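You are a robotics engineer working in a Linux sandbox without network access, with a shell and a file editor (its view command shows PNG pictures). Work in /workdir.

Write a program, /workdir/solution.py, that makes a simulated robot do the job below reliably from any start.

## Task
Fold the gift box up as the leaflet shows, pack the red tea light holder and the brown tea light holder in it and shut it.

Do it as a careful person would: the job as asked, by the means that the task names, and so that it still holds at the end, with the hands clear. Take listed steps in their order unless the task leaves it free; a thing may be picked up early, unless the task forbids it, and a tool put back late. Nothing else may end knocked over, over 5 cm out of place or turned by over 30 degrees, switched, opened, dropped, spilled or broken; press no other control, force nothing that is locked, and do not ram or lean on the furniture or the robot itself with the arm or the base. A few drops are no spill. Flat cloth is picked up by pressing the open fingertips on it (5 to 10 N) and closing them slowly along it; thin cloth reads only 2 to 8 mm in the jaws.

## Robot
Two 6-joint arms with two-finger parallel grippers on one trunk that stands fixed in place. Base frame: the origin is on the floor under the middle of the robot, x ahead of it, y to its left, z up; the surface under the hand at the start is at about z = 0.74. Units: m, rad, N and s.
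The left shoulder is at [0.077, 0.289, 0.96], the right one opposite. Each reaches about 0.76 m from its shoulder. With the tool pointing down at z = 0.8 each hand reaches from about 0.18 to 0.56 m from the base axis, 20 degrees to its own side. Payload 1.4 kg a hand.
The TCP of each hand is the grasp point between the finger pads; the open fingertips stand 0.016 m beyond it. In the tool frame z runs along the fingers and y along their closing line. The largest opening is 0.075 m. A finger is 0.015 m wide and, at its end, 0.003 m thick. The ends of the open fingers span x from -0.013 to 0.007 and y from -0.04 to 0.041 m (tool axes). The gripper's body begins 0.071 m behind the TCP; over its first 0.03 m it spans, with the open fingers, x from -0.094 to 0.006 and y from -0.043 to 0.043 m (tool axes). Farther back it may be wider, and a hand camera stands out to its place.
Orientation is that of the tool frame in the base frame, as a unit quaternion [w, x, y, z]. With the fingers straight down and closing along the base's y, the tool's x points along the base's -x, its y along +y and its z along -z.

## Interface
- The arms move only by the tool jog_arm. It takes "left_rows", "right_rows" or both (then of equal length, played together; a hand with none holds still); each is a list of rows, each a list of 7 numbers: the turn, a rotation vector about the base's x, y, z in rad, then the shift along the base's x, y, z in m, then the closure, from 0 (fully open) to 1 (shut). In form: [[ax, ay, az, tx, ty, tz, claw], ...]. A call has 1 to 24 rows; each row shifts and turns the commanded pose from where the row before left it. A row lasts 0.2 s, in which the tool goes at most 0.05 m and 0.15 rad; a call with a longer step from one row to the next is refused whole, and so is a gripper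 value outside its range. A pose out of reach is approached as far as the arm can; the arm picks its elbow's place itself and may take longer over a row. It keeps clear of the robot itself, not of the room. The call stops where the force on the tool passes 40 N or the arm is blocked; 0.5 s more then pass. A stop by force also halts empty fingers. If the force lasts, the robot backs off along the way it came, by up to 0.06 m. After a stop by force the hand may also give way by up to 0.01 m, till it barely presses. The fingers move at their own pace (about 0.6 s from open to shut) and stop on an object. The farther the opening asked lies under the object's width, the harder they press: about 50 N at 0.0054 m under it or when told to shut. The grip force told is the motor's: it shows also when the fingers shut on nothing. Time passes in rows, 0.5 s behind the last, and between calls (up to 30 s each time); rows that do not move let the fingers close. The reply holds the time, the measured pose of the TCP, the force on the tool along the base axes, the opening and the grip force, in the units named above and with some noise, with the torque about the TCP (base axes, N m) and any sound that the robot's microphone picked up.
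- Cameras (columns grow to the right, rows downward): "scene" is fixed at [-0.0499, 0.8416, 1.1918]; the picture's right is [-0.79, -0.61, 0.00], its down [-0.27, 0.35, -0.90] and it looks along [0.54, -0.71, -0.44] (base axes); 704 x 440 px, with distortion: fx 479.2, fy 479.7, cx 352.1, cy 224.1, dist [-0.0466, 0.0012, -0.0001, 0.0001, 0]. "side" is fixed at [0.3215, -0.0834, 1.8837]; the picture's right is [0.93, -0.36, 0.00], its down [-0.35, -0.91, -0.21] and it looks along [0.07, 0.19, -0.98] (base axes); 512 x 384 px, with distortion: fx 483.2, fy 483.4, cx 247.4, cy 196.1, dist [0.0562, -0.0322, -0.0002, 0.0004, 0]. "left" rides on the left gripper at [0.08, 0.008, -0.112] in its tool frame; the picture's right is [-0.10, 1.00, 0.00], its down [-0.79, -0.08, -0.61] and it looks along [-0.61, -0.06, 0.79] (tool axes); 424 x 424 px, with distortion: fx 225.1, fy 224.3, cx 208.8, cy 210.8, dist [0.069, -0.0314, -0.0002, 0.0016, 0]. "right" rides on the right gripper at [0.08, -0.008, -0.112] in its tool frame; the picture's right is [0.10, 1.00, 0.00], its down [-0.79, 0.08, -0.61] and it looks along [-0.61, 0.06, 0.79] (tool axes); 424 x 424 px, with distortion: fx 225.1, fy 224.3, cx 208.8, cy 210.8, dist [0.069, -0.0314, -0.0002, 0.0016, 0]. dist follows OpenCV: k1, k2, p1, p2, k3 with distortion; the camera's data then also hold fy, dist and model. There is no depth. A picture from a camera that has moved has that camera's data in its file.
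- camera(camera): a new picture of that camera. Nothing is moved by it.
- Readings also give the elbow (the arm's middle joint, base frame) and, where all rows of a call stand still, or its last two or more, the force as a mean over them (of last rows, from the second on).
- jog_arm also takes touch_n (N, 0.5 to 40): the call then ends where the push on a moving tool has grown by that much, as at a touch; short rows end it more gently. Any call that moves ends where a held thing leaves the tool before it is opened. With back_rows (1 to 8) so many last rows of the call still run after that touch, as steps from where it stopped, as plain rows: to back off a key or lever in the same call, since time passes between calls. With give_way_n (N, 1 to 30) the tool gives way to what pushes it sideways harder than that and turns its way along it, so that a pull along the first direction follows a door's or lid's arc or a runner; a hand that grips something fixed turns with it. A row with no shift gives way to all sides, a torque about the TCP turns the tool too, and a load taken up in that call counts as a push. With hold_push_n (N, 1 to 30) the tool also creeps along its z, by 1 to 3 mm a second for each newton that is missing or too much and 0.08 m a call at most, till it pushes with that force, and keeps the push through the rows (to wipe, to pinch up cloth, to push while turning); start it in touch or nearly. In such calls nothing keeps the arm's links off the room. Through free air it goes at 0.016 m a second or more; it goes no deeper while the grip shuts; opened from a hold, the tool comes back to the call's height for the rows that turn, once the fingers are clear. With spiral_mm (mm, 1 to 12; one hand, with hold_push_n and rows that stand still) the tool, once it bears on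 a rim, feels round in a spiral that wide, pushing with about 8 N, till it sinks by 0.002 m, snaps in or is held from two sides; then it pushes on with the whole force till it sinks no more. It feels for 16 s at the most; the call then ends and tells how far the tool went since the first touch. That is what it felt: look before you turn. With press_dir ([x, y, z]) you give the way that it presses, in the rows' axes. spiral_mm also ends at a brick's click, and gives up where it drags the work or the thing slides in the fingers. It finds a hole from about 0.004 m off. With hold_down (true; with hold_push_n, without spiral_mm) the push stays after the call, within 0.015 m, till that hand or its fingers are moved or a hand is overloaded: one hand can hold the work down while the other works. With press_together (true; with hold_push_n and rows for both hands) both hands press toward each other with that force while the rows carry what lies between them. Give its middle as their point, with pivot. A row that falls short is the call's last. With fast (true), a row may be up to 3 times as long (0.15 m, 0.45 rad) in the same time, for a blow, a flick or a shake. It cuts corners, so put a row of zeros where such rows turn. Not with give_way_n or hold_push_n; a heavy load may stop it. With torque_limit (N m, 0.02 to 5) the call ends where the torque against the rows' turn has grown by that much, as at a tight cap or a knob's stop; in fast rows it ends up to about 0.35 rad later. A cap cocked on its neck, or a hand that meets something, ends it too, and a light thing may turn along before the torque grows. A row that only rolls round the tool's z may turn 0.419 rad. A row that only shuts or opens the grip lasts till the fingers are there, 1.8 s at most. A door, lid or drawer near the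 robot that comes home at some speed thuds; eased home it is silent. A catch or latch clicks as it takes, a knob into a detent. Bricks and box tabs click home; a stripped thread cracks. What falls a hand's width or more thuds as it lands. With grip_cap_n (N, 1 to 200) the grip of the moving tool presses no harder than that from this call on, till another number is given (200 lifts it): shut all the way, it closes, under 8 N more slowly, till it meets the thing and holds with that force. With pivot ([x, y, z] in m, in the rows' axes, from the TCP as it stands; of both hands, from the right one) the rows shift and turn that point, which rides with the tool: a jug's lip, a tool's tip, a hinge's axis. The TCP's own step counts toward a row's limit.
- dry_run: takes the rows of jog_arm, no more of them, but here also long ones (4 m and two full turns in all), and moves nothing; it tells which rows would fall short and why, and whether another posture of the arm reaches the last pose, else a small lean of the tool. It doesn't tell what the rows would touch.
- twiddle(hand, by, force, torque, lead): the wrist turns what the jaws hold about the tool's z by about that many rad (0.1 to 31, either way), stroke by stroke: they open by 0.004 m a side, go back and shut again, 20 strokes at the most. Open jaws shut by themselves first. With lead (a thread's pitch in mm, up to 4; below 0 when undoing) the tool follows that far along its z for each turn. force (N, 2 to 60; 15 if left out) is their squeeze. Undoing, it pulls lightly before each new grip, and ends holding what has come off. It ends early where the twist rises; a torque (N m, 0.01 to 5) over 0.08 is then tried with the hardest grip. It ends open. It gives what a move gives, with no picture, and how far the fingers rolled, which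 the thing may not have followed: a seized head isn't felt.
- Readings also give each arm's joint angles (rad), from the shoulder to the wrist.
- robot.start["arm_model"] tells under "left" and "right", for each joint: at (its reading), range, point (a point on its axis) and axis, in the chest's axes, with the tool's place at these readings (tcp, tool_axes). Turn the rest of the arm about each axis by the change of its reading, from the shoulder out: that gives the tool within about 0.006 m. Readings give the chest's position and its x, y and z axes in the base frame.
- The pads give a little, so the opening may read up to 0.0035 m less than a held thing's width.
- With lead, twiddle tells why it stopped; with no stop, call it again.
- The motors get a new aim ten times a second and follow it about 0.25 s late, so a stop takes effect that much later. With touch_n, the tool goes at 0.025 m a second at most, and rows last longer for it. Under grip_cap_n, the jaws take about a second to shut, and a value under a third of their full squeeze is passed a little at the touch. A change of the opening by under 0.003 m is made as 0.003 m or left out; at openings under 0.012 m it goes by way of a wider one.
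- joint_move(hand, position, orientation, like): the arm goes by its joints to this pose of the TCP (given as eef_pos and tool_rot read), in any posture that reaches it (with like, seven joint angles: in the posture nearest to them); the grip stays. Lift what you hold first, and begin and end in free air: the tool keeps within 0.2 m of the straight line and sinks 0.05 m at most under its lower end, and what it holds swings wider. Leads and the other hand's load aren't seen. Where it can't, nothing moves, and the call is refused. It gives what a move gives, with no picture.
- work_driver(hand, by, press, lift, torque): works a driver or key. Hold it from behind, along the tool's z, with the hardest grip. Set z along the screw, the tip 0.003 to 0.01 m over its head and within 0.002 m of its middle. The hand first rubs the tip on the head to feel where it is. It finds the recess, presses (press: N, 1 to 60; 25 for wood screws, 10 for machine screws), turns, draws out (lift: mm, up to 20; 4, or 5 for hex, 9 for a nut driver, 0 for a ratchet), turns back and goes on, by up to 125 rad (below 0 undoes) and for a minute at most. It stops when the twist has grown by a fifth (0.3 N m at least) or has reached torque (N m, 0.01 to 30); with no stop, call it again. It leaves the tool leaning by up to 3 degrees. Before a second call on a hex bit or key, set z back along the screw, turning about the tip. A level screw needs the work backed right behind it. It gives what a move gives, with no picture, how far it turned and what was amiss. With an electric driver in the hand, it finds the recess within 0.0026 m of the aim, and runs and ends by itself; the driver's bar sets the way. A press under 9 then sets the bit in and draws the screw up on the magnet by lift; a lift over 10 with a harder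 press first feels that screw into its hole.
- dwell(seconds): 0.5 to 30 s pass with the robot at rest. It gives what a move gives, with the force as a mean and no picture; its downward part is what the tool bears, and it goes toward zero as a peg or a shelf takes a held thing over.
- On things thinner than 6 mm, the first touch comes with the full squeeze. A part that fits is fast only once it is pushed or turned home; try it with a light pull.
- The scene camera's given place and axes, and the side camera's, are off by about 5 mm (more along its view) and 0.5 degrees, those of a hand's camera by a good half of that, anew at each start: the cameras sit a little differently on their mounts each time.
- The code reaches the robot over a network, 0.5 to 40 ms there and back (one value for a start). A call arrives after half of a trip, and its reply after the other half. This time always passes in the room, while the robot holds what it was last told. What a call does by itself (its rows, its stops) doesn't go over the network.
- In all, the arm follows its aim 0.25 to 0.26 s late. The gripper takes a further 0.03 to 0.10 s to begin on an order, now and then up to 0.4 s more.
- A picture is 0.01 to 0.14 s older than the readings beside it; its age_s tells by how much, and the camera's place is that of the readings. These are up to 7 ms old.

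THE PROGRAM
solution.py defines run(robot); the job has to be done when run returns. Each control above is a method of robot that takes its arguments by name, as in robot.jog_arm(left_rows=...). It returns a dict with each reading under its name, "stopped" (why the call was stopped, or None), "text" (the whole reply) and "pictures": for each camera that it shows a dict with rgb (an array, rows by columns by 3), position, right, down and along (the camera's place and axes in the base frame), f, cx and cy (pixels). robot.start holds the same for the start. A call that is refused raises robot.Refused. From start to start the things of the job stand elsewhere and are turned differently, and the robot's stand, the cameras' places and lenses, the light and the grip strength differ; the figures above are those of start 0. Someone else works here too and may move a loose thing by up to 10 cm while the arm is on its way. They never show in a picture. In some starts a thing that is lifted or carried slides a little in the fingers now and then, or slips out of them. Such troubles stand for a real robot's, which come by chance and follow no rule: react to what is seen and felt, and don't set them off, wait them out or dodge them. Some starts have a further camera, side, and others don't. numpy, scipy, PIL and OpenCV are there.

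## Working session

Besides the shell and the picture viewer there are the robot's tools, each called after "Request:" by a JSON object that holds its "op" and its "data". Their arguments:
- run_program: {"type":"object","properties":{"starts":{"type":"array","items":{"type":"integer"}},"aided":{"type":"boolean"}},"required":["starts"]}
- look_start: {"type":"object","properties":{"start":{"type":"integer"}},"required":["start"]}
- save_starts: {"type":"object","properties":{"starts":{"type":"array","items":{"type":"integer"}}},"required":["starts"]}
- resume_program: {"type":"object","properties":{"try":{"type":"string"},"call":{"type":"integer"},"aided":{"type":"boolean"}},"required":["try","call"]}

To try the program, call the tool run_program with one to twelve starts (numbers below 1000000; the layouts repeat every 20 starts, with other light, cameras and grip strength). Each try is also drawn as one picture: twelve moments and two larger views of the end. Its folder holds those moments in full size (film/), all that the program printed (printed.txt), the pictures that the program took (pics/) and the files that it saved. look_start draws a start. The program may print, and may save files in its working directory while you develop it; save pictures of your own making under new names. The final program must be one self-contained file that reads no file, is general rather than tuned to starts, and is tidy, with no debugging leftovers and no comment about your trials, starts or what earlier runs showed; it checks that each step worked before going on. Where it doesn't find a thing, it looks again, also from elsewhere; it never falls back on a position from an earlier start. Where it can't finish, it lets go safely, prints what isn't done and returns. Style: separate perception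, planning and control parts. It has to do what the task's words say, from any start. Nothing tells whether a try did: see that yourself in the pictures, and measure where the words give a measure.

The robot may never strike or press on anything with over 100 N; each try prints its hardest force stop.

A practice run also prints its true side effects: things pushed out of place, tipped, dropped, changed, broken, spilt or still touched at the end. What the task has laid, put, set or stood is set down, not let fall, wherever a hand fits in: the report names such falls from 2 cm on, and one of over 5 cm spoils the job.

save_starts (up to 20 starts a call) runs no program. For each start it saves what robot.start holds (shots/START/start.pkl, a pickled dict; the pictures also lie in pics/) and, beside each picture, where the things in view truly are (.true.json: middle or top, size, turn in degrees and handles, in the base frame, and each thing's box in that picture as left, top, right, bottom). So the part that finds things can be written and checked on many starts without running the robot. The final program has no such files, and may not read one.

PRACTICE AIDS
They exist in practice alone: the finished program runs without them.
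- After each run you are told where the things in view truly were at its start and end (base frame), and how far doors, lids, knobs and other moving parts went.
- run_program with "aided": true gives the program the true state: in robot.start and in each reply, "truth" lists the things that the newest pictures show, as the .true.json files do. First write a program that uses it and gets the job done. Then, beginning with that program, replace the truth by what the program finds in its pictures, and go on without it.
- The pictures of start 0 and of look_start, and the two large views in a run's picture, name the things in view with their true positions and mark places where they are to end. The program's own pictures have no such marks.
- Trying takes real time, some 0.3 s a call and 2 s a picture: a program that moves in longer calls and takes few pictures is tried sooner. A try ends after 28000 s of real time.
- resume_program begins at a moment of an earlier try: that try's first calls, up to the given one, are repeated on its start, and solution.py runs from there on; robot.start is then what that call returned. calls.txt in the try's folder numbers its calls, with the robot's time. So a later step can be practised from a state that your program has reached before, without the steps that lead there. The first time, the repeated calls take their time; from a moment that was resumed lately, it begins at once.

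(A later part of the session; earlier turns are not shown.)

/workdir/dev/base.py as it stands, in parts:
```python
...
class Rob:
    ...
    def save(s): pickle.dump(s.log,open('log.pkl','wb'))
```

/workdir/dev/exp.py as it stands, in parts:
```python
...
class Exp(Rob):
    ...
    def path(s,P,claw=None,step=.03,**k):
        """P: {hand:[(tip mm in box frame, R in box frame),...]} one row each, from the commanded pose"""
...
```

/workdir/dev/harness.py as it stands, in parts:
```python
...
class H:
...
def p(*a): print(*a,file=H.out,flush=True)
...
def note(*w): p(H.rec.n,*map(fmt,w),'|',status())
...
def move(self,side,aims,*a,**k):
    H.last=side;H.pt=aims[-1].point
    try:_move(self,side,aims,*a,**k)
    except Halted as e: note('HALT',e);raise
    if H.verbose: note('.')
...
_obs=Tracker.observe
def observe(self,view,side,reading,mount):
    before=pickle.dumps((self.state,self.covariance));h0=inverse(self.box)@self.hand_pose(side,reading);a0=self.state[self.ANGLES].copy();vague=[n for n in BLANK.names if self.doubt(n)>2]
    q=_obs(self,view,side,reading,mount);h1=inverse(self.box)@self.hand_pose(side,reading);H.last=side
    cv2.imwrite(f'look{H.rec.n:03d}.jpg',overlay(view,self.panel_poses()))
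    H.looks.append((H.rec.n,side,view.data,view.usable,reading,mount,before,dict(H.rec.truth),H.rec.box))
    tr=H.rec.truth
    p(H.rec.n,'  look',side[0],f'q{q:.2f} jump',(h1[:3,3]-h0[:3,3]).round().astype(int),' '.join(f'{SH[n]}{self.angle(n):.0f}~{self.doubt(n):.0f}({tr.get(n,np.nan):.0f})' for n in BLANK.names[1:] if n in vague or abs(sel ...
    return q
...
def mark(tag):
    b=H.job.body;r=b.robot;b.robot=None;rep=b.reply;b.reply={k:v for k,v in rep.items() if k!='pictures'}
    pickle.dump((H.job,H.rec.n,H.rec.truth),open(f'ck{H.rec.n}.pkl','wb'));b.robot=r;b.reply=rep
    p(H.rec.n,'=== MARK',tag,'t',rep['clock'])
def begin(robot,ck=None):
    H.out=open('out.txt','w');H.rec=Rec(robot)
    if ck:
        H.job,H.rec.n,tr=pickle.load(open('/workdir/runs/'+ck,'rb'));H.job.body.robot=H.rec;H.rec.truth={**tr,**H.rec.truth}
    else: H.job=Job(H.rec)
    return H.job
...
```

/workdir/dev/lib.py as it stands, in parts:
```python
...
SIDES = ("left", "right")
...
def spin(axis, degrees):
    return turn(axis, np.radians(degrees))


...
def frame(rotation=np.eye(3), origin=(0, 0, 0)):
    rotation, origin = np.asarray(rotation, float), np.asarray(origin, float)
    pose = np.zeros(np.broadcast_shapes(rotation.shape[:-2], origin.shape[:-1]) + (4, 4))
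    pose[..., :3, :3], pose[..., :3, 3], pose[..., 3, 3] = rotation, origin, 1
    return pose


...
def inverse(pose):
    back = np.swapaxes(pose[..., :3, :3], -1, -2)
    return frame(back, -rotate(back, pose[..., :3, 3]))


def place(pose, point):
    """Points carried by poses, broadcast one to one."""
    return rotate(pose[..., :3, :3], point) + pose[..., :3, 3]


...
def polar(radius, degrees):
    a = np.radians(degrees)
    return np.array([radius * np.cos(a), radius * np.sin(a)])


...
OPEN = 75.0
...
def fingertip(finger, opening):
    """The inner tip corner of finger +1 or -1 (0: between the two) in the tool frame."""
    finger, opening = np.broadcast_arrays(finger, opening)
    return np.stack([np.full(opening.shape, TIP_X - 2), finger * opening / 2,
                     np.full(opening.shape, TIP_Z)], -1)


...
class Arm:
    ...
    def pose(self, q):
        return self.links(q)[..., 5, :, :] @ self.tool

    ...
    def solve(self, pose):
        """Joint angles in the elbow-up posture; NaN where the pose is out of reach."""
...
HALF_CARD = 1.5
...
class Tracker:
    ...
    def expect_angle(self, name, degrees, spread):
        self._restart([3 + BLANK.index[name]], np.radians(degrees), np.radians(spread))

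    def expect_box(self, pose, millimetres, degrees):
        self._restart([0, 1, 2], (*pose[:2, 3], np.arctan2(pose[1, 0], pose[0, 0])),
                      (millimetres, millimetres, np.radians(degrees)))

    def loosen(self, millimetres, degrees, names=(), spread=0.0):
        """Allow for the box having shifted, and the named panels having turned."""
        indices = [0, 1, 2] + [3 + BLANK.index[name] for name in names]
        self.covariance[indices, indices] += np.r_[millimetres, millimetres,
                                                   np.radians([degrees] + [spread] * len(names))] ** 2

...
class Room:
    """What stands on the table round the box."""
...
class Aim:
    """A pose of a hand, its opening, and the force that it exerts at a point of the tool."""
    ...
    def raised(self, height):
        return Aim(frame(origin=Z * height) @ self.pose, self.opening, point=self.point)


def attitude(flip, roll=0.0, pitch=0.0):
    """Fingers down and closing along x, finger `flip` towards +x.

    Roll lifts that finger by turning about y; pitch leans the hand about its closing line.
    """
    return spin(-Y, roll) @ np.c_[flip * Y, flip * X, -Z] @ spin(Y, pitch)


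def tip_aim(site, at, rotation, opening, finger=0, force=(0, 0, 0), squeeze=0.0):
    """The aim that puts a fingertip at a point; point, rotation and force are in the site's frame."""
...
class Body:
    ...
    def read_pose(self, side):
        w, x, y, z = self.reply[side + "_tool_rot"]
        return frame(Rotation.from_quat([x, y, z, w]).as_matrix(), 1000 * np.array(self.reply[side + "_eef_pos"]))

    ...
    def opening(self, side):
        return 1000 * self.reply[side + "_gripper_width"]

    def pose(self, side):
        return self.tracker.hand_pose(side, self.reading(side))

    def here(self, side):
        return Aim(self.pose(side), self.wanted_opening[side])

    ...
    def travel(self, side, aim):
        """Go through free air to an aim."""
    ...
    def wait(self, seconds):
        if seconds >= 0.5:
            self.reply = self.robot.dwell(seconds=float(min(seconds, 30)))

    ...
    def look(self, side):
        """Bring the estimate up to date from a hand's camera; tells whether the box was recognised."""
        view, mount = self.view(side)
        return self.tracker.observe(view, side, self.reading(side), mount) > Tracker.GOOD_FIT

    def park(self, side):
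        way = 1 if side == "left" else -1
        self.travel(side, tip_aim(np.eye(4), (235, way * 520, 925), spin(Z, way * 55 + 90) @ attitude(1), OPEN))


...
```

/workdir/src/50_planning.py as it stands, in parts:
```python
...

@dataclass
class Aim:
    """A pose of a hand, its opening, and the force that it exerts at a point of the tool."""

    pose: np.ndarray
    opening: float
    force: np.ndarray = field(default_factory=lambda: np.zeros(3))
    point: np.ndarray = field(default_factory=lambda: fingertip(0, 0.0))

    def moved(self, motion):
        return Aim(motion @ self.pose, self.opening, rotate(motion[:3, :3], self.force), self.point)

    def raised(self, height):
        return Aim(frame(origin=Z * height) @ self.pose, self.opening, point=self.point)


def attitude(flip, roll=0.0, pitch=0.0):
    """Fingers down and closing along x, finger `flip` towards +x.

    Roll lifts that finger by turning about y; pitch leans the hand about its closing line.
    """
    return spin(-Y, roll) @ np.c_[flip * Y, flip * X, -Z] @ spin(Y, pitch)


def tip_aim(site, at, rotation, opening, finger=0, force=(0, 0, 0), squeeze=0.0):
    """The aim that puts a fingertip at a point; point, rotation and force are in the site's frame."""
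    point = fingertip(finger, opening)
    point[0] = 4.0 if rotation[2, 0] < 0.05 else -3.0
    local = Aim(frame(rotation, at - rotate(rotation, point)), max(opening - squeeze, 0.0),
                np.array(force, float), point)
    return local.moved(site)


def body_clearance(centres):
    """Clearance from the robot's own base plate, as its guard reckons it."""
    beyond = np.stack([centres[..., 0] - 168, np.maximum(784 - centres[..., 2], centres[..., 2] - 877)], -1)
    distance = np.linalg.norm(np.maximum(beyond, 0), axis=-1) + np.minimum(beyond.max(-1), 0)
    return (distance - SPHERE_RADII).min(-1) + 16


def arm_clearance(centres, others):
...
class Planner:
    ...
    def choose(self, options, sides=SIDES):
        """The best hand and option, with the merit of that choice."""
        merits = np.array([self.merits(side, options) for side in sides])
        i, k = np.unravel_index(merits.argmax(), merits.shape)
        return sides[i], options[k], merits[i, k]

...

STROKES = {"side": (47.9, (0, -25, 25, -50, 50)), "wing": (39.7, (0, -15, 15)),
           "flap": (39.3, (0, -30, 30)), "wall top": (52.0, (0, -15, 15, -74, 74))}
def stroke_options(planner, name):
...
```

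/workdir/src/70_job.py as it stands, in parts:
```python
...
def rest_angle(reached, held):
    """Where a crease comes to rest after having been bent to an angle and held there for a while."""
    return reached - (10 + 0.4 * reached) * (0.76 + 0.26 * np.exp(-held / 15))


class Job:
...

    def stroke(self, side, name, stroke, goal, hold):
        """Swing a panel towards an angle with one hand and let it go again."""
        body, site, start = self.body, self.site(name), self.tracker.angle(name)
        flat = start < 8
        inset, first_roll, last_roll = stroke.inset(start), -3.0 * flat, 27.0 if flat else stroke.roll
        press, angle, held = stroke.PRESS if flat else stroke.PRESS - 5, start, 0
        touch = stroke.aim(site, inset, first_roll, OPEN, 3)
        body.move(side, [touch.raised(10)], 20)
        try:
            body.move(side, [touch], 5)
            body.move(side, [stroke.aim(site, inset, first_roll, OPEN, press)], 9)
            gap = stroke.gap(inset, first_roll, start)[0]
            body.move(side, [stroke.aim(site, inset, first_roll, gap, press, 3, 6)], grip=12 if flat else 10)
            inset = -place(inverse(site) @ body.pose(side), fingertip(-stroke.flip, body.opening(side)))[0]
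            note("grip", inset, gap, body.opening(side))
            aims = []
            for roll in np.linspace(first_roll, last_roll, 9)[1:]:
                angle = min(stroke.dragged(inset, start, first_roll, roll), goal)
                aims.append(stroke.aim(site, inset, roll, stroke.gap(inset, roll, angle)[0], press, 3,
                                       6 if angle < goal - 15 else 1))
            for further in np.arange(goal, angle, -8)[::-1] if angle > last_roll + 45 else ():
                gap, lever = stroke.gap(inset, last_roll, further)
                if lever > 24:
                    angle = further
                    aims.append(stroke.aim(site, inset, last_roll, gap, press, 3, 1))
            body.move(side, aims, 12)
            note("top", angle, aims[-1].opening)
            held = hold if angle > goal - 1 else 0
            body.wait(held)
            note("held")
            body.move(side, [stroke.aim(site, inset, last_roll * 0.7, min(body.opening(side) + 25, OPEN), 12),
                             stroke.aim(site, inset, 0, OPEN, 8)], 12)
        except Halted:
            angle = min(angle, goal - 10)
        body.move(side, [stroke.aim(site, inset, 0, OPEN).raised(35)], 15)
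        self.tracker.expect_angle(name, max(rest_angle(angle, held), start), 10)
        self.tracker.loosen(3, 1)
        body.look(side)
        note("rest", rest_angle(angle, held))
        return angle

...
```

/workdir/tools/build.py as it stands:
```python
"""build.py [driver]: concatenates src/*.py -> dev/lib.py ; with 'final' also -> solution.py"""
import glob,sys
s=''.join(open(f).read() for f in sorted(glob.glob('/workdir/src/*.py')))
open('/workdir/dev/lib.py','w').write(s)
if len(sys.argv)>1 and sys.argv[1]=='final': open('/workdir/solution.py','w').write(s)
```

```bash
cd /workdir; cat > solution.py <<'E'
import sys; sys.path.insert(0,'/workdir/dev')
from harness import *
@guarded
def run(robot):
    j=begin(robot,'023_start15/ck6.pkl');b=j.body;s='left';arm=b.arms[s];T=j.tracker
    def lag():
        A,B=b.command[s],b.read_pose(s);return np.linalg.norm(A[:3,3]-B[:3,3]).round(),(100*(arm.solve(A)-arm.solve(B))).round(),b.reply[s+'_wrist_force']
    def at(F,roll=0,x=68): return tip_aim(T.box,(x,0,1.5),attitude(1,roll,-12),0.,0,(0,0,-F))
    b.travel(s,at(0).raised(50));b.look(s)
    for name,roll,Fs,step in (('slow',0,range(16,40,2),3),('quick',0,(20,24,28,32,36),45),('slow r38',38,range(10,34,2),3),('quick r38',38,(14,18,22,26,30),45)):
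        b.move(s,[at(0,roll).raised(25)],20);b.move(s,[at(3,roll)],6);last=None
        try:
            for F in Fs:
                b.move(s,[at(F,roll)],step);last=(F,lag())
            p(name,'never',last)
        except Halted as e: p(name,'halt at',F,'last ok',last,str(e)[:70])
        b.move(s,[at(0,roll).raised(25)],30)
E
```

```text
(no output)
```

Request:
{"op": "resume_program", "data": {"try": "023_start15", "call": 6}}

```text
start 15: the program ran to its end; ended at 77 s after 43 calls; force stops 0; side effects: none; picture: runs/030_start15/film.png
truly, at the start (base frame, m): gift box middle [0.368, 0.016, 0.741], turned 3.0 degrees; tea light holder middle [0.296, -0.259, 0.749], turned -158.0 degrees; gift box inside top [0.368, 0.017, 0.743], turned 3.0 degrees; tea light holder middle [0.489, -0.215, 0.749], turned 74.0 degrees; gift box left side middle [0.257, 0.009, 0.741], turned to 0.0 degrees (shut 90.0, open 0.0); gift box inner wall middle [0.377, -0.144, 0.741], turned to 0.0 degrees (shut 90.0, open 0.0); maple band middle [0.325, -0.393, 0.746], turned -90.0 degrees; gift box left back ear middle [0.252, 0.114, 0.741], turned to 0.0 degrees (shut 90.0, open 0.0); mill head middle [0.435, -0.393, 0.759], turned -90.0 degrees; gift box wall top middle [0.376, -0.117, 0.741], turned to -0.0 degrees (shut 90.0, open 0.0); gift box left front ear middle [0.264, -0.098, 0.741], turned to -0.0 degrees (shut 90.0, open 0.0); gift box back wall middle [0.362, 0.121, 0.741], turned to -0.0 degrees (shut 90.0, open 0.0); gift box front wall middle [0.374, -0.09, 0.741], turned to -0.0 degrees (shut 90.0, open 0.0); gift box left lid wing middle [0.256, 0.219, 0.741], turned to 0.0 degrees (shut 90.0, open 0.0); mill collar middle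 [0.355, -0.488, 0.748], turned -90.0 degrees; gift box right front ear middle [0.484, -0.085, 0.741], turned to -0.0 degrees (shut 90.0, open 0.0)
truly, at the end (base frame, m): gift box middle [0.378, 0.011, 0.741], turned 4.0 degrees; tea light holder middle [0.296, -0.259, 0.749], turned -158.0 degrees; gift box inside top [0.378, 0.013, 0.743], turned 4.0 degrees; tea light holder middle [0.489, -0.215, 0.749], turned 74.0 degrees; gift box right side middle [0.488, 0.018, 0.742], turned to 0.1 degrees (shut 90.0, open 0.0); gift box back wall middle [0.371, 0.117, 0.742], turned to 0.1 degrees (shut 90.0, open 0.0); gift box right back ear middle [0.481, 0.123, 0.742], turned to 0.1 degrees (shut 90.0, open 0.0); gift box front wall middle [0.384, -0.094, 0.742], turned to 0.0 degrees (shut 90.0, open 0.0); gift box right front ear middle [0.495, -0.089, 0.742], turned to 0.0 degrees (shut 90.0, open 0.0); gift box left side middle [0.267, 0.005, 0.742], turned to 0.0 degrees (shut 90.0, open 0.0); gift box wall top middle [0.386, -0.121, 0.742], turned to -0.0 degrees (shut 90.0, open 0.0); gift box left back ear middle [0.261, 0.11, 0.742], turned to 0.1 degrees (shut 90.0, open 0.0); gift box inner wall middle [0.388, -0.148, 0.742], turned to -0.0 degrees (shut 90.0, open 0.0); gift box left front ear middle [0.274, -0.103, 0.742], turned to 0.0 degrees (shut 90.0, open 0.0); gift box lid middle [0.365, 0.217, 0.742], turned to -0.1 degrees (shut 90.0, open 0.0); gift box right lid wing middle [0.465, 0.227, 0.742], turned to 0.0 degrees (shut 90.0, open 0.0)
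truly, parts that move: gift box left side turns from 90 (shut) to 0 (open) degrees: 0 at the start, 0 to 0 on the way, 0 at the end; gift box inner wall turns from 90 (shut) to 0 (open) degrees: 0 at the start, 0 to 0 on the way, -0 at the end; gift box left back ear turns from 90 (shut) to 0 (open) degrees: 0 at the start, 0 to 0.1 on the way, 0.1 at the end; gift box wall top turns from 90 (shut) to 0 (open) degrees: -0 at the start, -0 to -0 on the way, -0 at the end; gift box left front ear turns from 90 (shut) to 0 (open) degrees: -0 at the start, -0 to -0 on the way, 0 at the end; gift box back wall turns from 90 (shut) to 0 (open) degrees: -0 at the start, -0 to 0.1 on the way, 0.1 at the end; gift box front wall turns from 90 (shut) to 0 (open) degrees: -0 at the start, -0 to -0 on the way, 0 at the end; gift box left lid wing turns from 90 (shut) to 0 (open) degrees: 0 at the start, 0 to 0 on the way, 0 at the end
```

```bash
cd /workdir; tools/r | grep -v HALT
```

```text
/workdir/runs/030_start15
9   look l q0.90 jump [-9  0 -5]  box [372  13] 3 None
slow halt at 34 last ok (32, (np.float64(112.0), array([-0., 17.,  9., -1., -1., -0.]), [-4.7, 0.6, 31.2])) stopped in row 3 (left hand): the arm was blocked (hand on something o
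quick halt at 32 last ok (28, (np.float64(94.0), array([-0., 14.,  9., -5., -1.,  0.]), [1.4, -1.9, 29.6])) stopped in row 1 (left hand): the arm was blocked (hand on something o
slow r38 halt at 28 last ok (26, (np.float64(157.0), array([ -1.,  13.,   9.,  24., -25.,   8.]), [-1.8, 1.3, 31.6])) stopped in row 5 (left hand): the arm was blocked; the commanded pose 
quick r38 halt at 26 last ok (22, (np.float64(129.0), array([  0.,  13.,   9.,  14., -14.,   7.]), [-5.9, 5.1, 32.6])) stopped in row 1 (left hand): the arm was blocked (hand on something o
wall 32 clock 76.7 n 49
```

```bash
cd /workdir; python3 - <<'E'
s=open('src/50_planning.py').read()
a=s.index('@dataclass\nclass Stroke');
s=s[:a]+'''@dataclass
class Stroke:
    """One hand folds a panel: the inner finger pins its parent down while the outer one swings it up.

    Points are in the crease's frame.  The hand rolls about the inner fingertip, which stands
    `inset` inside the crease.  A low panel is dragged up by friction on its edge; a steep one
    is pushed over by closing the jaws.
    """

    length: float
    flip: int
    pitch: float
    along: float
    roll: float

    PRESS = 20.0
    STEEP = 35.0

    def inset(self, angle):
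        return min(67 - polar(self.length, angle)[0], 46.0)

    def gap(self, inset, roll, angle):
        """The opening at which the outer finger holds the panel at this angle, and the lever it has."""
        radii = np.linspace(0, self.length, 97)
        face = np.outer(radii, polar(1, angle)) + polar(HALF_CARD, angle - 90) + (inset, -HALF_CARD)
        across = np.where(face @ polar(1, roll + 90) >= -3.0 * (angle < 90), face @ polar(1, roll), -np.inf)
        return across.max(), radii[across.argmax()]

    def first_roll(self, start):
        return -3.0 if start < 8 else 0.0

    def course(self, inset, start, goal):
        """Pairs of the hand's roll and the panel's angle, from its start towards a goal."""
        first = self.first_roll(start)
        if start > self.STEEP:
            angles = np.linspace(start, goal, 2 + int((goal - start) / 8))[1:]
            rolls = np.minimum(np.maximum(angles - 82, np.minimum((angles - start) / 3, 8)), self.roll)
            return [(roll, angle) for roll, angle in zip(rolls, angles) if self.gap(inset, roll, angle)[0] > 12]
        rolls = np.linspace(first, self.roll - 6 * (start < 8), 9)[1:]
        height = (polar(self.length, start) + (inset, -HALF_CARD)) @ polar(1, first + 90)
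        lifts = height - np.array([inset, -HALF_CARD]) @ polar(1, rolls + 90)
        return list(zip(rolls, np.minimum(rolls + np.degrees(np.arcsin(np.minimum(lifts / self.length, 1))), goal)))

    def aim(self, site, inset, roll, opening, press=0.0, push=0.0, squeeze=0.0):
        return tip_aim(site, (-inset, self.along, HALF_CARD), attitude(self.flip, roll, self.pitch),
                       opening, -self.flip, (-push, 0, -press), squeeze)

    def key_aims(self, site):
        first = self.inset(0)
        return [self.aim(site, first, -3, OPEN).raised(55), self.aim(site, first, -3, OPEN, self.PRESS, 3),
                self.aim(site, first, self.roll, 55, self.PRESS, 3), self.aim(site, 45, self.roll, 60, self.PRESS, 3),
                self.aim(site, 45, self.roll, 25, self.PRESS, 3)]


'''+s[s.index('STROKES = '):]
open('src/50_planning.py','w').write(s)
s=open('src/70_job.py').read()
a=s.index('    def stroke(self')
s=s[:a]+'''    def stroke(self, side, name, stroke, goal, hold):
        """Swing a panel towards an angle with one hand and let it go again; tells how far it went."""
        body, site, start = self.body, self.site(name), self.tracker.angle(name)
        inset, roll, angle, held = stroke.inset(start), stroke.first_roll(start), start, 0
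        steep, press = start > stroke.STEEP, stroke.PRESS
        touch = stroke.aim(site, inset, roll, OPEN, 3)
        body.move(side, [touch.raised(10)], 20)
        try:
            body.move(side, [touch], 5)
            body.move(side, [stroke.aim(site, inset, roll, OPEN, press)], 9)
            body.move(side, [stroke.aim(site, inset, roll, stroke.gap(inset, roll, start)[0], press, 2,
                                        0 if steep else 6)], grip=16 if steep else 13)
            inset = -place(inverse(site) @ body.pose(side), fingertip(-stroke.flip, body.opening(side)))[0]
            note("grip", inset, body.opening(side))
            aims = []
            for roll, angle in stroke.course(inset, start, goal):
                aims.append(stroke.aim(site, inset, roll, stroke.gap(inset, roll, angle)[0], press, 3,
                                       1 if steep else 6))
            body.move(side, aims, 12)
            note("top", angle, aims[-1].opening)
            held = hold if angle > goal - 1 else 0
            body.wait(held)
            body.move(side, [stroke.aim(site, inset, roll * 0.7, min(body.opening(side) + 25, OPEN), 12),
                             stroke.aim(site, inset, 0, OPEN, 8)], 12)
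        except Halted:
            angle = min(angle, goal - 10)
        body.move(side, [stroke.aim(site, inset, 0, OPEN).raised(35)], 15)
        self.tracker.expect_angle(name, max(rest_angle(angle, held), start), 10)
        self.tracker.loosen(3, 1)
        body.look(side)
        note("rest", rest_angle(angle, held))
        return angle

    def fold_up(self, name, low, high):
        """Crease a panel until it rests between two angles."""
        side, option, merit = self.planner.choose(stroke_options(self.planner, name))
        note(name, side, option.choice, merit)
        self.body.park(SIDES[side == "left"])
        self.body.travel(side, option.aims[0])
        self.body.look(side)
        hold = 20
        goal = brentq(lambda a: rest_angle(a, hold) - (low + high) / 2, 0, 200)
        for _ in range(9):
            final = self.tracker.angle(name) > 55
            reached = self.stroke(side, name, option.choice, goal if final else min(goal, 125), hold * final)
            if self.tracker.angle(name) >= low:
                break
            if reached > goal - 1:
                goal += ((low + high) / 2 - self.tracker.angle(name)) / 0.7
        self.body.move(side, [self.body.here(side).raised(35)], 20)
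'''
open('src/70_job.py','w').write(s)
s=open('dev/harness.py').read()
s=s.replace('''def observe(self,view,side,reading,mount):
''','''H.cheat=False
def true_state(T,mm=1.5):
    x,y,_,yaw,_=H.rec.box;T.expect_box(frame(spin(Z,yaw),(x,y,0)),mm,.7)
    for n,v in H.rec.truth.items(): T.expect_angle(n,v,1)
def observe(self,view,side,reading,mount):
    if H.cheat: true_state(self)
''')
open('dev/harness.py','w').write(s)
E
python3 tools/build.py; cat > solution.py <<'E'
import sys; sys.path.insert(0,'/workdir/dev')
from harness import *
@guarded
def run(robot):
    j=begin(robot,'023_start15/ck6.pkl');b=j.body;H.cheat=True
    j.fold_up('far side',84,90);mark('far')
    j.fold_up('near side',84,90);mark('near')
E
```

```text
(no output)
```

Request:
{"op": "resume_program", "data": {"try": "023_start15", "call": 6, "aided": true}}

```text
start 15: the program ran to its end; ended at 148 s after 58 calls; force stops 0; side effects: gift left side is still touched; picture: runs/031_start15/film.png
truly, at the start (base frame, m): gift box middle [0.368, 0.016, 0.741], turned 3.0 degrees; tea light holder middle [0.296, -0.259, 0.749], turned -158.0 degrees; gift box inside top [0.368, 0.017, 0.743], turned 3.0 degrees; tea light holder middle [0.489, -0.215, 0.749], turned 74.0 degrees; gift box left side middle [0.257, 0.009, 0.741], turned to 0.0 degrees (shut 90.0, open 0.0); gift box inner wall middle [0.377, -0.144, 0.741], turned to 0.0 degrees (shut 90.0, open 0.0); maple band middle [0.325, -0.393, 0.746], turned -90.0 degrees; gift box left back ear middle [0.252, 0.114, 0.741], turned to 0.0 degrees (shut 90.0, open 0.0); mill head middle [0.435, -0.393, 0.759], turned -90.0 degrees; gift box wall top middle [0.376, -0.117, 0.741], turned to -0.0 degrees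 (shut 90.0, open 0.0); gift box left front ear middle [0.264, -0.098, 0.741], turned to -0.0 degrees (shut 90.0, open 0.0); gift box back wall middle [0.362, 0.121, 0.741], turned to -0.0 degrees (shut 90.0, open 0.0); gift box front wall middle [0.374, -0.09, 0.741], turned to -0.0 degrees (shut 90.0, open 0.0); gift box left lid wing middle [0.256, 0.219, 0.741], turned to 0.0 degrees (shut 90.0, open 0.0); mill collar middle [0.355, -0.488, 0.748], turned -90.0 degrees; gift box right front ear middle [0.484, -0.085, 0.741], turned to -0.0 degrees (shut 90.0, open 0.0)
truly, at the end (base frame, m): gift box middle [0.224, 0.067, 0.741], turned -5.0 degrees; tea light holder middle [0.296, -0.259, 0.749], turned -158.0 degrees; gift box inside top [0.224, 0.069, 0.743], turned -5.0 degrees; tea light holder middle [0.489, -0.215, 0.749], turned 74.0 degrees; gift box right side middle [0.31, 0.06, 0.769], turned to 88.5 degrees (shut 90.0, open 0.0); gift box back wall middle [0.233, 0.172, 0.742], turned to -0.0 degrees (shut 90.0, open 0.0); gift box front wall middle [0.215, -0.038, 0.741], turned to 0.0 degrees (shut 90.0, open 0.0); gift box left side middle [0.114, 0.076, 0.737], turned to 1.4 degrees (shut 90.0, open 0.0); gift box right back ear middle [0.326, 0.163, 0.77], turned to -17.3 degrees (shut 90.0, open 0.0); gift box right front ear middle [0.309, -0.047, 0.769], turned to -17.3 degrees (shut 90.0, open 0.0); gift box wall top middle [0.213, -0.066, 0.741], turned to 0.0 degrees (shut 90.0, open 0.0); gift box left back ear middle [0.123, 0.181, 0.737], turned to 0.3 degrees (shut 90.0, open 0.0); gift box left front ear middle [0.105, -0.031, 0.736], turned to 0.1 degrees (shut 90.0, open 0.0); gift box inner wall middle [0.211, -0.093, 0.741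], turned to 0.0 degrees (shut 90.0, open 0.0); gift box lid middle [0.241, 0.273, 0.742], turned to 0.0 degrees (shut 90.0, open 0.0); mill collar middle [0.355, -0.488, 0.748], turned -90.0 degrees
truly, parts that move: gift box left side turns from 90 (shut) to 0 (open) degrees: 0 at the start, 0 to 1.4 on the way, 1.4 at the end; gift box inner wall turns from 90 (shut) to 0 (open) degrees: 0 at the start, 0 to 0 on the way, 0 at the end; gift box left back ear turns from 90 (shut) to 0 (open) degrees: 0 at the start, 0 to 0.3 on the way, 0.3 at the end; gift box wall top turns from 90 (shut) to 0 (open) degrees: -0 at the start, -0 to -0 on the way, 0 at the end; gift box left front ear turns from 90 (shut) to 0 (open) degrees: -0 at the start, -0 to 0.1 on the way, 0.1 at the end; gift box back wall turns from 90 (shut) to 0 (open) degrees: -0 at the start, -0 to 0.2 on the way, -0 at the end; gift box front wall turns from 90 (shut) to 0 (open) degrees: -0 at the start, -0 to 0.3 on the way, 0 at the end; gift box left lid wing turns from 90 (shut) to 0 (open) degrees: 0 at the start, 0 to 0 on the way, 0 at the end
```

```bash
cd /workdir; tools/r
```

```text
/workdir/runs/031_start15
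6 far side left Stroke(length=47.9, flip=1, pitch=-12, along=0, roll=38) 0.9 | l [-115.1  510.2  180.4] F[0 0 2] w75 | 
10   look l q0.89 jump [-15  -1  -4]  box [371  15] 3 (368, 16, 0, 3.0, 0)
14 grip 17.7 64.3 | l [67.4 -0.4  1.7] F[ -2   1 -20] w64 | 
15 top 47.2 54.8 | l [68.9  4.1 -0.3] F[ -3   1 -18] w57 | R43
18   look l q0.90 jump [-2  0  1]  box [372  15] 3 (370, 15, 0, 3.0, 0)
18 rest 17.7 | l [66.5  2.2 34.2] F[0 0 1] w75 | R16
22 grip 23.0 65.6 | l [62.6  1.8  2.9] F[ -2   1 -20] w66 | R17
23 HALT stopped in row 10 (left hand): the arm was blocked (hand on something outside); the commanded pose is now the measured one | l [69.9  6.6  0.9] F[0 0 0] w49 | R31 
25   look l q0.82 jump [ 3 -1  4]  box [363  15] 3 (363, 15, 0, 3.0, 0)
25 rest 32.9 | l [63.1  1.5 38.2] F[2 0 1] w75 | R31 
29 grip 33.0 68.6 | l [53.9  5.   6. ] F[ -1   1 -24] w69 | R37 
30 top 107.0 37.6 | l [48.6 14.  -0.2] F[ -2   0 -21] w36 | R112 
33   look l q0.77 jump [ 1  1 -2]  box [361  16] 2 (361, 16, 0, 2.0, 0)
33 rest 53.2 | l [43.8  9.8 22.2] F[2 0 4] w75 | R55 
37 grip 48.8 69.3 | l [38.3  5.6  2.6] F[ -2   1 -23] w69 | R60 
38 top 125.0 40.5 | l [37.  12.8  1.9] F[ -2   0 -20] w40 | R124 
41   look l q0.82 jump [0 0 1]  box [351  17] 1 (351, 17, 0, 1.0, 0)
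41 rest 63.8 | l [34.9  6.8 23.9] F[2 0 4] w73 | R62 
45 grip 54.4 69.2 | l [32.5  4.1  3.5] F[ -2   1 -22] w69 | R67 
46 top 142.5 33.4 | l [31.4 13.2  1.1] F[ -3   0 -21] w33 | RF-7 RB-7 R139 
50   look l q0.80 jump [0 0 1]  box [348  17] 0 (348, 17, 1, 1.0, 0)
50 rest 87.0 | l [22.6  7.6 25.1] F[2 0 4] w75 | R84 
54 grip 58.5 60.8 | l [31.5  3.9  3.1] F[ -1   1 -22] w61 | R91 
55 top 149.1 31.3 | l [31.7 11.4  3.5] F[ -4   0 -20] w33 | RF-18 RB-18 R144 
59   look l q0.71 jump [1 1 0]  box [347  18] -0 (347, 18, 0, 0.0, 0)
59 rest 91.4 | l [15.9  6.3 25. ] F[2 0 4] w75 | RF-17 RB-17 R88 
60 === MARK far t 143.5
60 near side left Stroke(length=47.9, flip=-1, pitch=12, along=-50, roll=32) 0.3 | l [41.  10.2 44.1] F[1 0 5] w75 | RF-17 RB-17 R88 
63   look l q0.41 jump [0 0 0]  box [224  67] -5 (224, 67, 0, -5.0, 3)
64 HALT row 1 (row 1: the arm would meet the robot's body; short by 0.017 m and 0.017 rad) | l [41.6 10.5 43.5] F[0 0 0] w75 | RF-17 RB-17 R88 
Traceback (most recent call last):
  File "/workdir/dev/harness.py", line 66, in run
    try: f(robot)
         ~^^^^^^^
  File "solution.py", line 7, in run
    j.fold_up('near side',84,90);mark('near')
    ~~~~~~~~~^^^^^^^^^^^^^^^^^^^
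  File "/workdir/dev/lib.py", line 1062, in fold_up
    reached = self.stroke(side, name, option.choice, goal if final else min(goal, 125), hold * final)
  File "/workdir/dev/lib.py", line 1024, in stroke
    body.move(side, [touch.raised(10)], 20)
    ~~~~~~~~~^^^^^^^^^^^^^^^^^^^^^^^^^^^^^^
  File "/workdir/dev/harness.py", line 34, in move
    try:_move(self,side,aims,*a,**k)
        ~~~~~^^^^^^^^^^^^^^^^^^^^^^^
  File "/workdir/dev/lib.py", line 961, in move
    raise Halted(trouble)
lib.Halted: row 1 (row 1: the arm would meet the robot's body; short by 0.017 m and 0.017 rad)

wall 75 clock 147.8 n 64
```

```bash
cd /workdir
cat > solution.py <<'E'
import sys; sys.path.insert(0,'/workdir/dev')
from harness import *
@guarded
def run(robot):
    j=begin(robot);b=j.body;j.planner.room=Room(200,900);rng=np.random.default_rng(1);D=[]
    for s,y0 in (('left',230),('right',-250)):
        arm=b.arms[s]
        for k in range(7):
            base=tip_aim(np.eye(4),(rng.uniform(280,430),y0+rng.uniform(-90,90),rng.uniform(860,900)),spin(Z,rng.uniform(-60,60))@attitude(1,rng.uniform(-20,20),rng.uniform(-20,20)),0.)
            for i in range(6):
                sc=[1,1,1,.3,.3,.1][i]
                a=Aim(frame(origin=rng.normal(size=3)*12*sc)@base.pose@frame(Rotation.from_rotvec(rng.normal(size=3)*.06*sc).as_matrix()),0.)
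                q0=arm.solve(b.read_pose(s));c0=arm.solve(b.command[s])
                try:b.move(s,[a],45 if i==0 else 10)
                except Halted as e: p(e);continue
                q1=arm.solve(b.read_pose(s));
                if i==2:b.wait(1.)
                D.append((s=='left',q0,c0,arm.solve(b.command[s]),q1,arm.solve(b.read_pose(s))))
    pickle.dump(D,open('D.pkl','wb'))
E
```

```text
(no output)
```

Request:
{"op": "run_program", "data": {"starts": [15,14], "aided": true}}

```text
start 15: the program ran to its end; ended at 107 s after 96 calls; force stops 0; side effects: none; picture: runs/032_start15/film.png
truly, at the start (base frame, m): gift box middle [0.368, 0.016, 0.741], turned 3.0 degrees; tea light holder middle [0.296, -0.259, 0.749], turned -158.0 degrees; gift box inside top [0.368, 0.017, 0.743], turned 3.0 degrees; tea light holder middle [0.489, -0.215, 0.749], turned 74.0 degrees; gift box left side middle [0.257, 0.009, 0.741], turned to 0.0 degrees (shut 90.0, open 0.0); gift box inner wall middle [0.377, -0.144, 0.741], turned to 0.0 degrees (shut 90.0, open 0.0); maple band middle [0.325, -0.393, 0.746], turned -90.0 degrees; gift box left back ear middle [0.252, 0.114, 0.741], turned to 0.0 degrees (shut 90.0, open 0.0); mill head middle [0.435, -0.393, 0.759], turned -90.0 degrees; gift box wall top middle [0.376, -0.117, 0.741], turned to -0.0 degrees (shut 90.0, open 0.0); gift box left front ear middle [0.264, -0.098, 0.741], turned to -0.0 degrees (shut 90.0, open 0.0); gift box back wall middle [0.362, 0.121, 0.741], turned to -0.0 degrees (shut 90.0, open 0.0); gift box front wall middle [0.374, -0.09, 0.741], turned to -0.0 degrees (shut 90.0, open 0.0); gift box left lid wing middle [0.256, 0.219, 0.741], turned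 to 0.0 degrees (shut 90.0, open 0.0); mill collar middle [0.355, -0.488, 0.748], turned -90.0 degrees; gift box right front ear middle [0.484, -0.085, 0.741], turned to -0.0 degrees (shut 90.0, open 0.0)
truly, at the end (base frame, m): gift box middle [0.368, 0.016, 0.741], turned 3.0 degrees; tea light holder middle [0.296, -0.259, 0.749], turned -158.0 degrees; gift box inside top [0.368, 0.017, 0.743], turned 3.0 degrees; tea light holder middle [0.489, -0.215, 0.749], turned 74.0 degrees; gift box left back ear middle [0.252, 0.114, 0.741], turned to 0.0 degrees (shut 90.0, open 0.0); gift box left lid wing middle [0.256, 0.219, 0.741], turned to 0.0 degrees (shut 90.0, open 0.0); gift box back wall middle [0.362, 0.121, 0.741], turned to -0.0 degrees (shut 90.0, open 0.0); gift box lid middle [0.356, 0.222, 0.741], turned to 0.0 degrees (shut 90.0, open 0.0); mill head middle [0.435, -0.393, 0.759], turned -90.0 degrees; gift box left side middle [0.257, 0.009, 0.741], turned to 0.0 degrees (shut 90.0, open 0.0); maple band middle [0.325, -0.393, 0.746], turned -90.0 degrees; gift box inner wall middle [0.377, -0.144, 0.741], turned to 0.0 degrees (shut 90.0, open 0.0); gift box lid flap middle [0.351, 0.317, 0.741], turned to 0.0 degrees (shut 90.0, open 0.0); gift box wall top middle [0.376, -0.117, 0.741], turned to -0.0 degrees (shut 90.0, open 0.0); gift box right back ear middle [0.472, 0.127, 0.741], turned to 0.0 degrees (shut 90.0, open 0.0); gift box right lid wing middle [0.456, 0.23, 0.741], turned to 0.0 degrees (shut 90.0, open 0.0)
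truly, parts that move: gift box left side turns from 90 (shut) to 0 (open) degrees: 0 at the start, 0 to 0 on the way, 0 at the end; gift box inner wall turns from 90 (shut) to 0 (open) degrees: 0 at the start, 0 to 0 on the way, 0 at the end; gift box left back ear turns from 90 (shut) to 0 (open) degrees: 0 at the start, 0 to 0 on the way, 0 at the end; gift box wall top turns from 90 (shut) to 0 (open) degrees: -0 at the start, -0 to -0 on the way, -0 at the end; gift box left front ear turns from 90 (shut) to 0 (open) degrees: -0 at the start, -0 to -0 on the way, -0 at the end; gift box back wall turns from 90 (shut) to 0 (open) degrees: -0 at the start, -0 to -0 on the way, -0 at the end; gift box front wall turns from 90 (shut) to 0 (open) degrees: -0 at the start, -0 to -0 on the way, -0 at the end; gift box left lid wing turns from 90 (shut) to 0 (open) degrees: 0 at the start, 0 to 0 on the way, 0 at the end

start 14: the program ran to its end; ended at 105 s after 96 calls; force stops 0; side effects: none; picture: runs/032_start14/film.png
truly, at the start (base frame, m): gift box middle [0.378, 0.092, 0.741], turned -14.0 degrees; tea light holder middle [0.598, -0.157, 0.749], turned -108.0 degrees; gift box inside top [0.378, 0.093, 0.743], turned -14.0 degrees; tea light holder middle [0.385, -0.173, 0.749], turned -91.0 degrees; gift box left side middle [0.27, 0.118, 0.741], turned to 0.0 degrees (shut 90.0, open 0.0); gift box left front ear middle [0.245, 0.013, 0.741], turned to -0.0 degrees (shut 90.0, open 0.0); gift box front wall middle [0.353, -0.011, 0.741], turned to -0.0 degrees (shut 90.0, open 0.0); gift box wall top middle [0.346, -0.038, 0.741], turned to -0.0 degrees (shut 90.0, open 0.0); gift box inner wall middle [0.34, -0.064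, 0.741], turned to 0.0 degrees (shut 90.0, open 0.0); gift box left back ear middle [0.295, 0.22, 0.741], turned to 0.0 degrees (shut 90.0, open 0.0); maple band middle [0.325, -0.293, 0.746], turned -90.0 degrees; gift box back wall middle [0.403, 0.195, 0.741], turned to -0.0 degrees (shut 90.0, open 0.0); mill head middle [0.435, -0.293, 0.759], turned -90.0 degrees; gift box right side middle [0.485, 0.066, 0.741], turned to 0.0 degrees (shut 90.0, open 0.0); gift box right front ear middle [0.46, -0.039, 0.741], turned to -0.0 degrees (shut 90.0, open 0.0); mill collar middle [0.355, -0.388, 0.748], turned -90.0 degrees
truly, at the end (base frame, m): gift box middle [0.378, 0.092, 0.741], turned -14.0 degrees; tea light holder middle [0.598, -0.157, 0.749], turned -108.0 degrees; gift box inside top [0.378, 0.093, 0.743], turned -14.0 degrees; tea light holder middle [0.385, -0.173, 0.749], turned -91.0 degrees; mill head middle [0.435, -0.293, 0.759], turned -90.0 degrees; gift box left side middle [0.27, 0.118, 0.741], turned to 0.0 degrees (shut 90.0, open 0.0); gift box left back ear middle [0.295, 0.22, 0.741], turned to 0.0 degrees (shut 90.0, open 0.0); maple band middle [0.325, -0.293, 0.746], turned -90.0 degrees; mill knob middle [0.455, -0.388, 0.75], turned -90.0 degrees; gift box back wall middle [0.403, 0.195, 0.741], turned to -0.0 degrees (shut 90.0, open 0.0); mill collar middle [0.355, -0.388, 0.748], turned -90.0 degrees; gift box left front ear middle [0.245, 0.013, 0.741], turned to -0.0 degrees (shut 90.0, open 0.0); gift box left lid wing middle [0.329, 0.319, 0.741], turned to 0.0 degrees (shut 90.0, open 0.0); gift box front wall middle [0.353, -0.011, 0.741], turned to -0.0 degrees (shut 90.0, open 0.0); gift box wall top middle [0.346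, -0.038, 0.741], turned to -0.0 degrees (shut 90.0, open 0.0); gift box lid middle [0.426, 0.292, 0.741], turned to 0.0 degrees (shut 90.0, open 0.0)
truly, parts that move: gift box left side turns from 90 (shut) to 0 (open) degrees: 0 at the start, 0 to 0 on the way, 0 at the end; gift box left front ear turns from 90 (shut) to 0 (open) degrees: -0 at the start, -0 to -0 on the way, -0 at the end; gift box front wall turns from 90 (shut) to 0 (open) degrees: -0 at the start, -0 to -0 on the way, -0 at the end; gift box wall top turns from 90 (shut) to 0 (open) degrees: -0 at the start, -0 to -0 on the way, -0 at the end; gift box inner wall turns from 90 (shut) to 0 (open) degrees: 0 at the start, 0 to 0 on the way, 0 at the end; gift box left back ear turns from 90 (shut) to 0 (open) degrees: 0 at the start, 0 to 0 on the way, 0 at the end; gift box back wall turns from 90 (shut) to 0 (open) degrees: -0 at the start, -0 to -0 on the way, -0 at the end; gift box right side turns from 90 (shut) to 0 (open) degrees: 0 at the start, 0 to 0 on the way, 0 at the end
```

```bash
cd /workdir; tail -n3 runs/03[23]*/out.txt; cat > dev/fr.py <<'E'
import pickle,glob,numpy as np,sys
from PIL import Image,ImageDraw
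im=Image.new('RGB',(1500,800),'white');d=ImageDraw.Draw(im)
for r,f in enumerate(sorted(glob.glob('/workdir/runs/03[23]*/D.pkl'))):
    D=pickle.load(open(f,'rb'))
    L=np.array([x[0] for x in D]);q0,c0,c1,q1,q2=[np.array([x[i] for x in D]) for i in range(1,6)]
    print(f,'creep',abs(q2-q1).max(0).round(4))
    for j in range(6):
        for l in (1,0):
            m=L==l;e=(c1-q1)[m,j];mv=(q1-q0)[m,j]
            print(j,'LR'[1-l],'up %.4f+-%.4f down %.4f+-%.4f stuck %d'%(e[mv>.004].mean(),e[mv>.004].std(),e[mv<-.004].mean(),e[mv<-.004].std(),(abs(mv)<.001).sum()),end='   ')
            for a,b in zip(mv,e):
                x=j*250+125+np.clip(a,-.1,.1)*1100;y=r*400+200-b*4000
                d.ellipse((x-2,y-2,x+2,y+2),fill='red' if l else 'blue')
        print()
        d.line((j*250,r*400+200,j*250+240,r*400+200),fill='grey');d.line((j*250+125,r*400,j*250+125,r*400+390),fill='grey')
im.save('/workdir/view/a.png')
E
python3 dev/fr.py
```

```text
==> runs/032_start14/out.txt <==
82 HALT row 1 (row 1: joint 6 at its end (1 is at the shoulder); short by 0.007 m and 0.017 rad) | r [ 374.2 -223.1  153.2] F[0 0 0] w0 |  [(82, 'right hand out of reach, approached as far as the arm can', 'row 1 (row 1: joint 6 at its end (1 is at the shoulder); short by 0.007 m and 0.017 rad)')]
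row 1 (row 1: joint 6 at its end (1 is at the shoulder); short by 0.007 m and 0.017 rad)
wall 40 clock 104.8 n 96

==> runs/032_start15/out.txt <==
82 HALT row 1 (row 1: joint 6 at its end (1 is at the shoulder); short by 0.006 m and 0.035 rad) | r [ 383.2 -213.2  156.7] F[0 0 0] w0 |  [(82, 'right hand out of reach, approached as far as the arm can', 'row 1 (row 1: joint 6 at its end (1 is at the shoulder); short by 0.006 m and 0.035 rad)')]
row 1 (row 1: joint 6 at its end (1 is at the shoulder); short by 0.006 m and 0.035 rad)
wall 40 clock 106.5 n 96
/workdir/runs/032_start14/D.pkl creep [0.0022 0.0017 0.0034 0.0037 0.0032 0.0038]
0 L up 0.0030+-0.0025 down -0.0013+-0.0026 stuck 2   0 R up 0.0012+-0.0025 down -0.0035+-0.0035 stuck 0   
1 L up 0.0048+-0.0046 down -0.0039+-0.0036 stuck 4   1 R up 0.0022+-0.0039 down -0.0070+-0.0045 stuck 1   
2 L up 0.0045+-0.0045 down -0.0040+-0.0044 stuck 0   2 R up 0.0055+-0.0054 down -0.0049+-0.0047 stuck 0   
3 L up 0.0008+-0.0033 down -0.0064+-0.0029 stuck 1   3 R up 0.0082+-0.0048 down 0.0003+-0.0034 stuck 0   
4 L up 0.0040+-0.0032 down -0.0022+-0.0024 stuck 1   4 R up 0.0026+-0.0022 down -0.0044+-0.0035 stuck 0   
5 L up 0.0033+-0.0031 down -0.0011+-0.0039 stuck 2   5 R up 0.0015+-0.0033 down -0.0040+-0.0035 stuck 1   
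/workdir/runs/032_start15/D.pkl creep [0.0027 0.0028 0.0047 0.0025 0.0024 0.0035]
0 L up 0.0030+-0.0029 down -0.0012+-0.0036 stuck 1   0 R up 0.0019+-0.0034 down -0.0039+-0.0039 stuck 3   
1 L up 0.0042+-0.0029 down -0.0050+-0.0049 stuck 2   1 R up 0.0025+-0.0047 down -0.0084+-0.0032 stuck 0   
2 L up 0.0024+-0.0056 down -0.0073+-0.0033 stuck 0   2 R up 0.0052+-0.0074 down -0.0035+-0.0074 stuck 0   
3 L up 0.0032+-0.0029 down -0.0033+-0.0051 stuck 0   3 R up 0.0052+-0.0040 down -0.0035+-0.0044 stuck 0   
4 L up 0.0050+-0.0031 down -0.0037+-0.0027 stuck 2   4 R up 0.0029+-0.0028 down -0.0051+-0.0025 stuck 1   
5 L up 0.0044+-0.0036 down -0.0037+-0.0049 stuck 1   5 R up 0.0036+-0.0039 down -0.0050+-0.0051 stuck 1   
```

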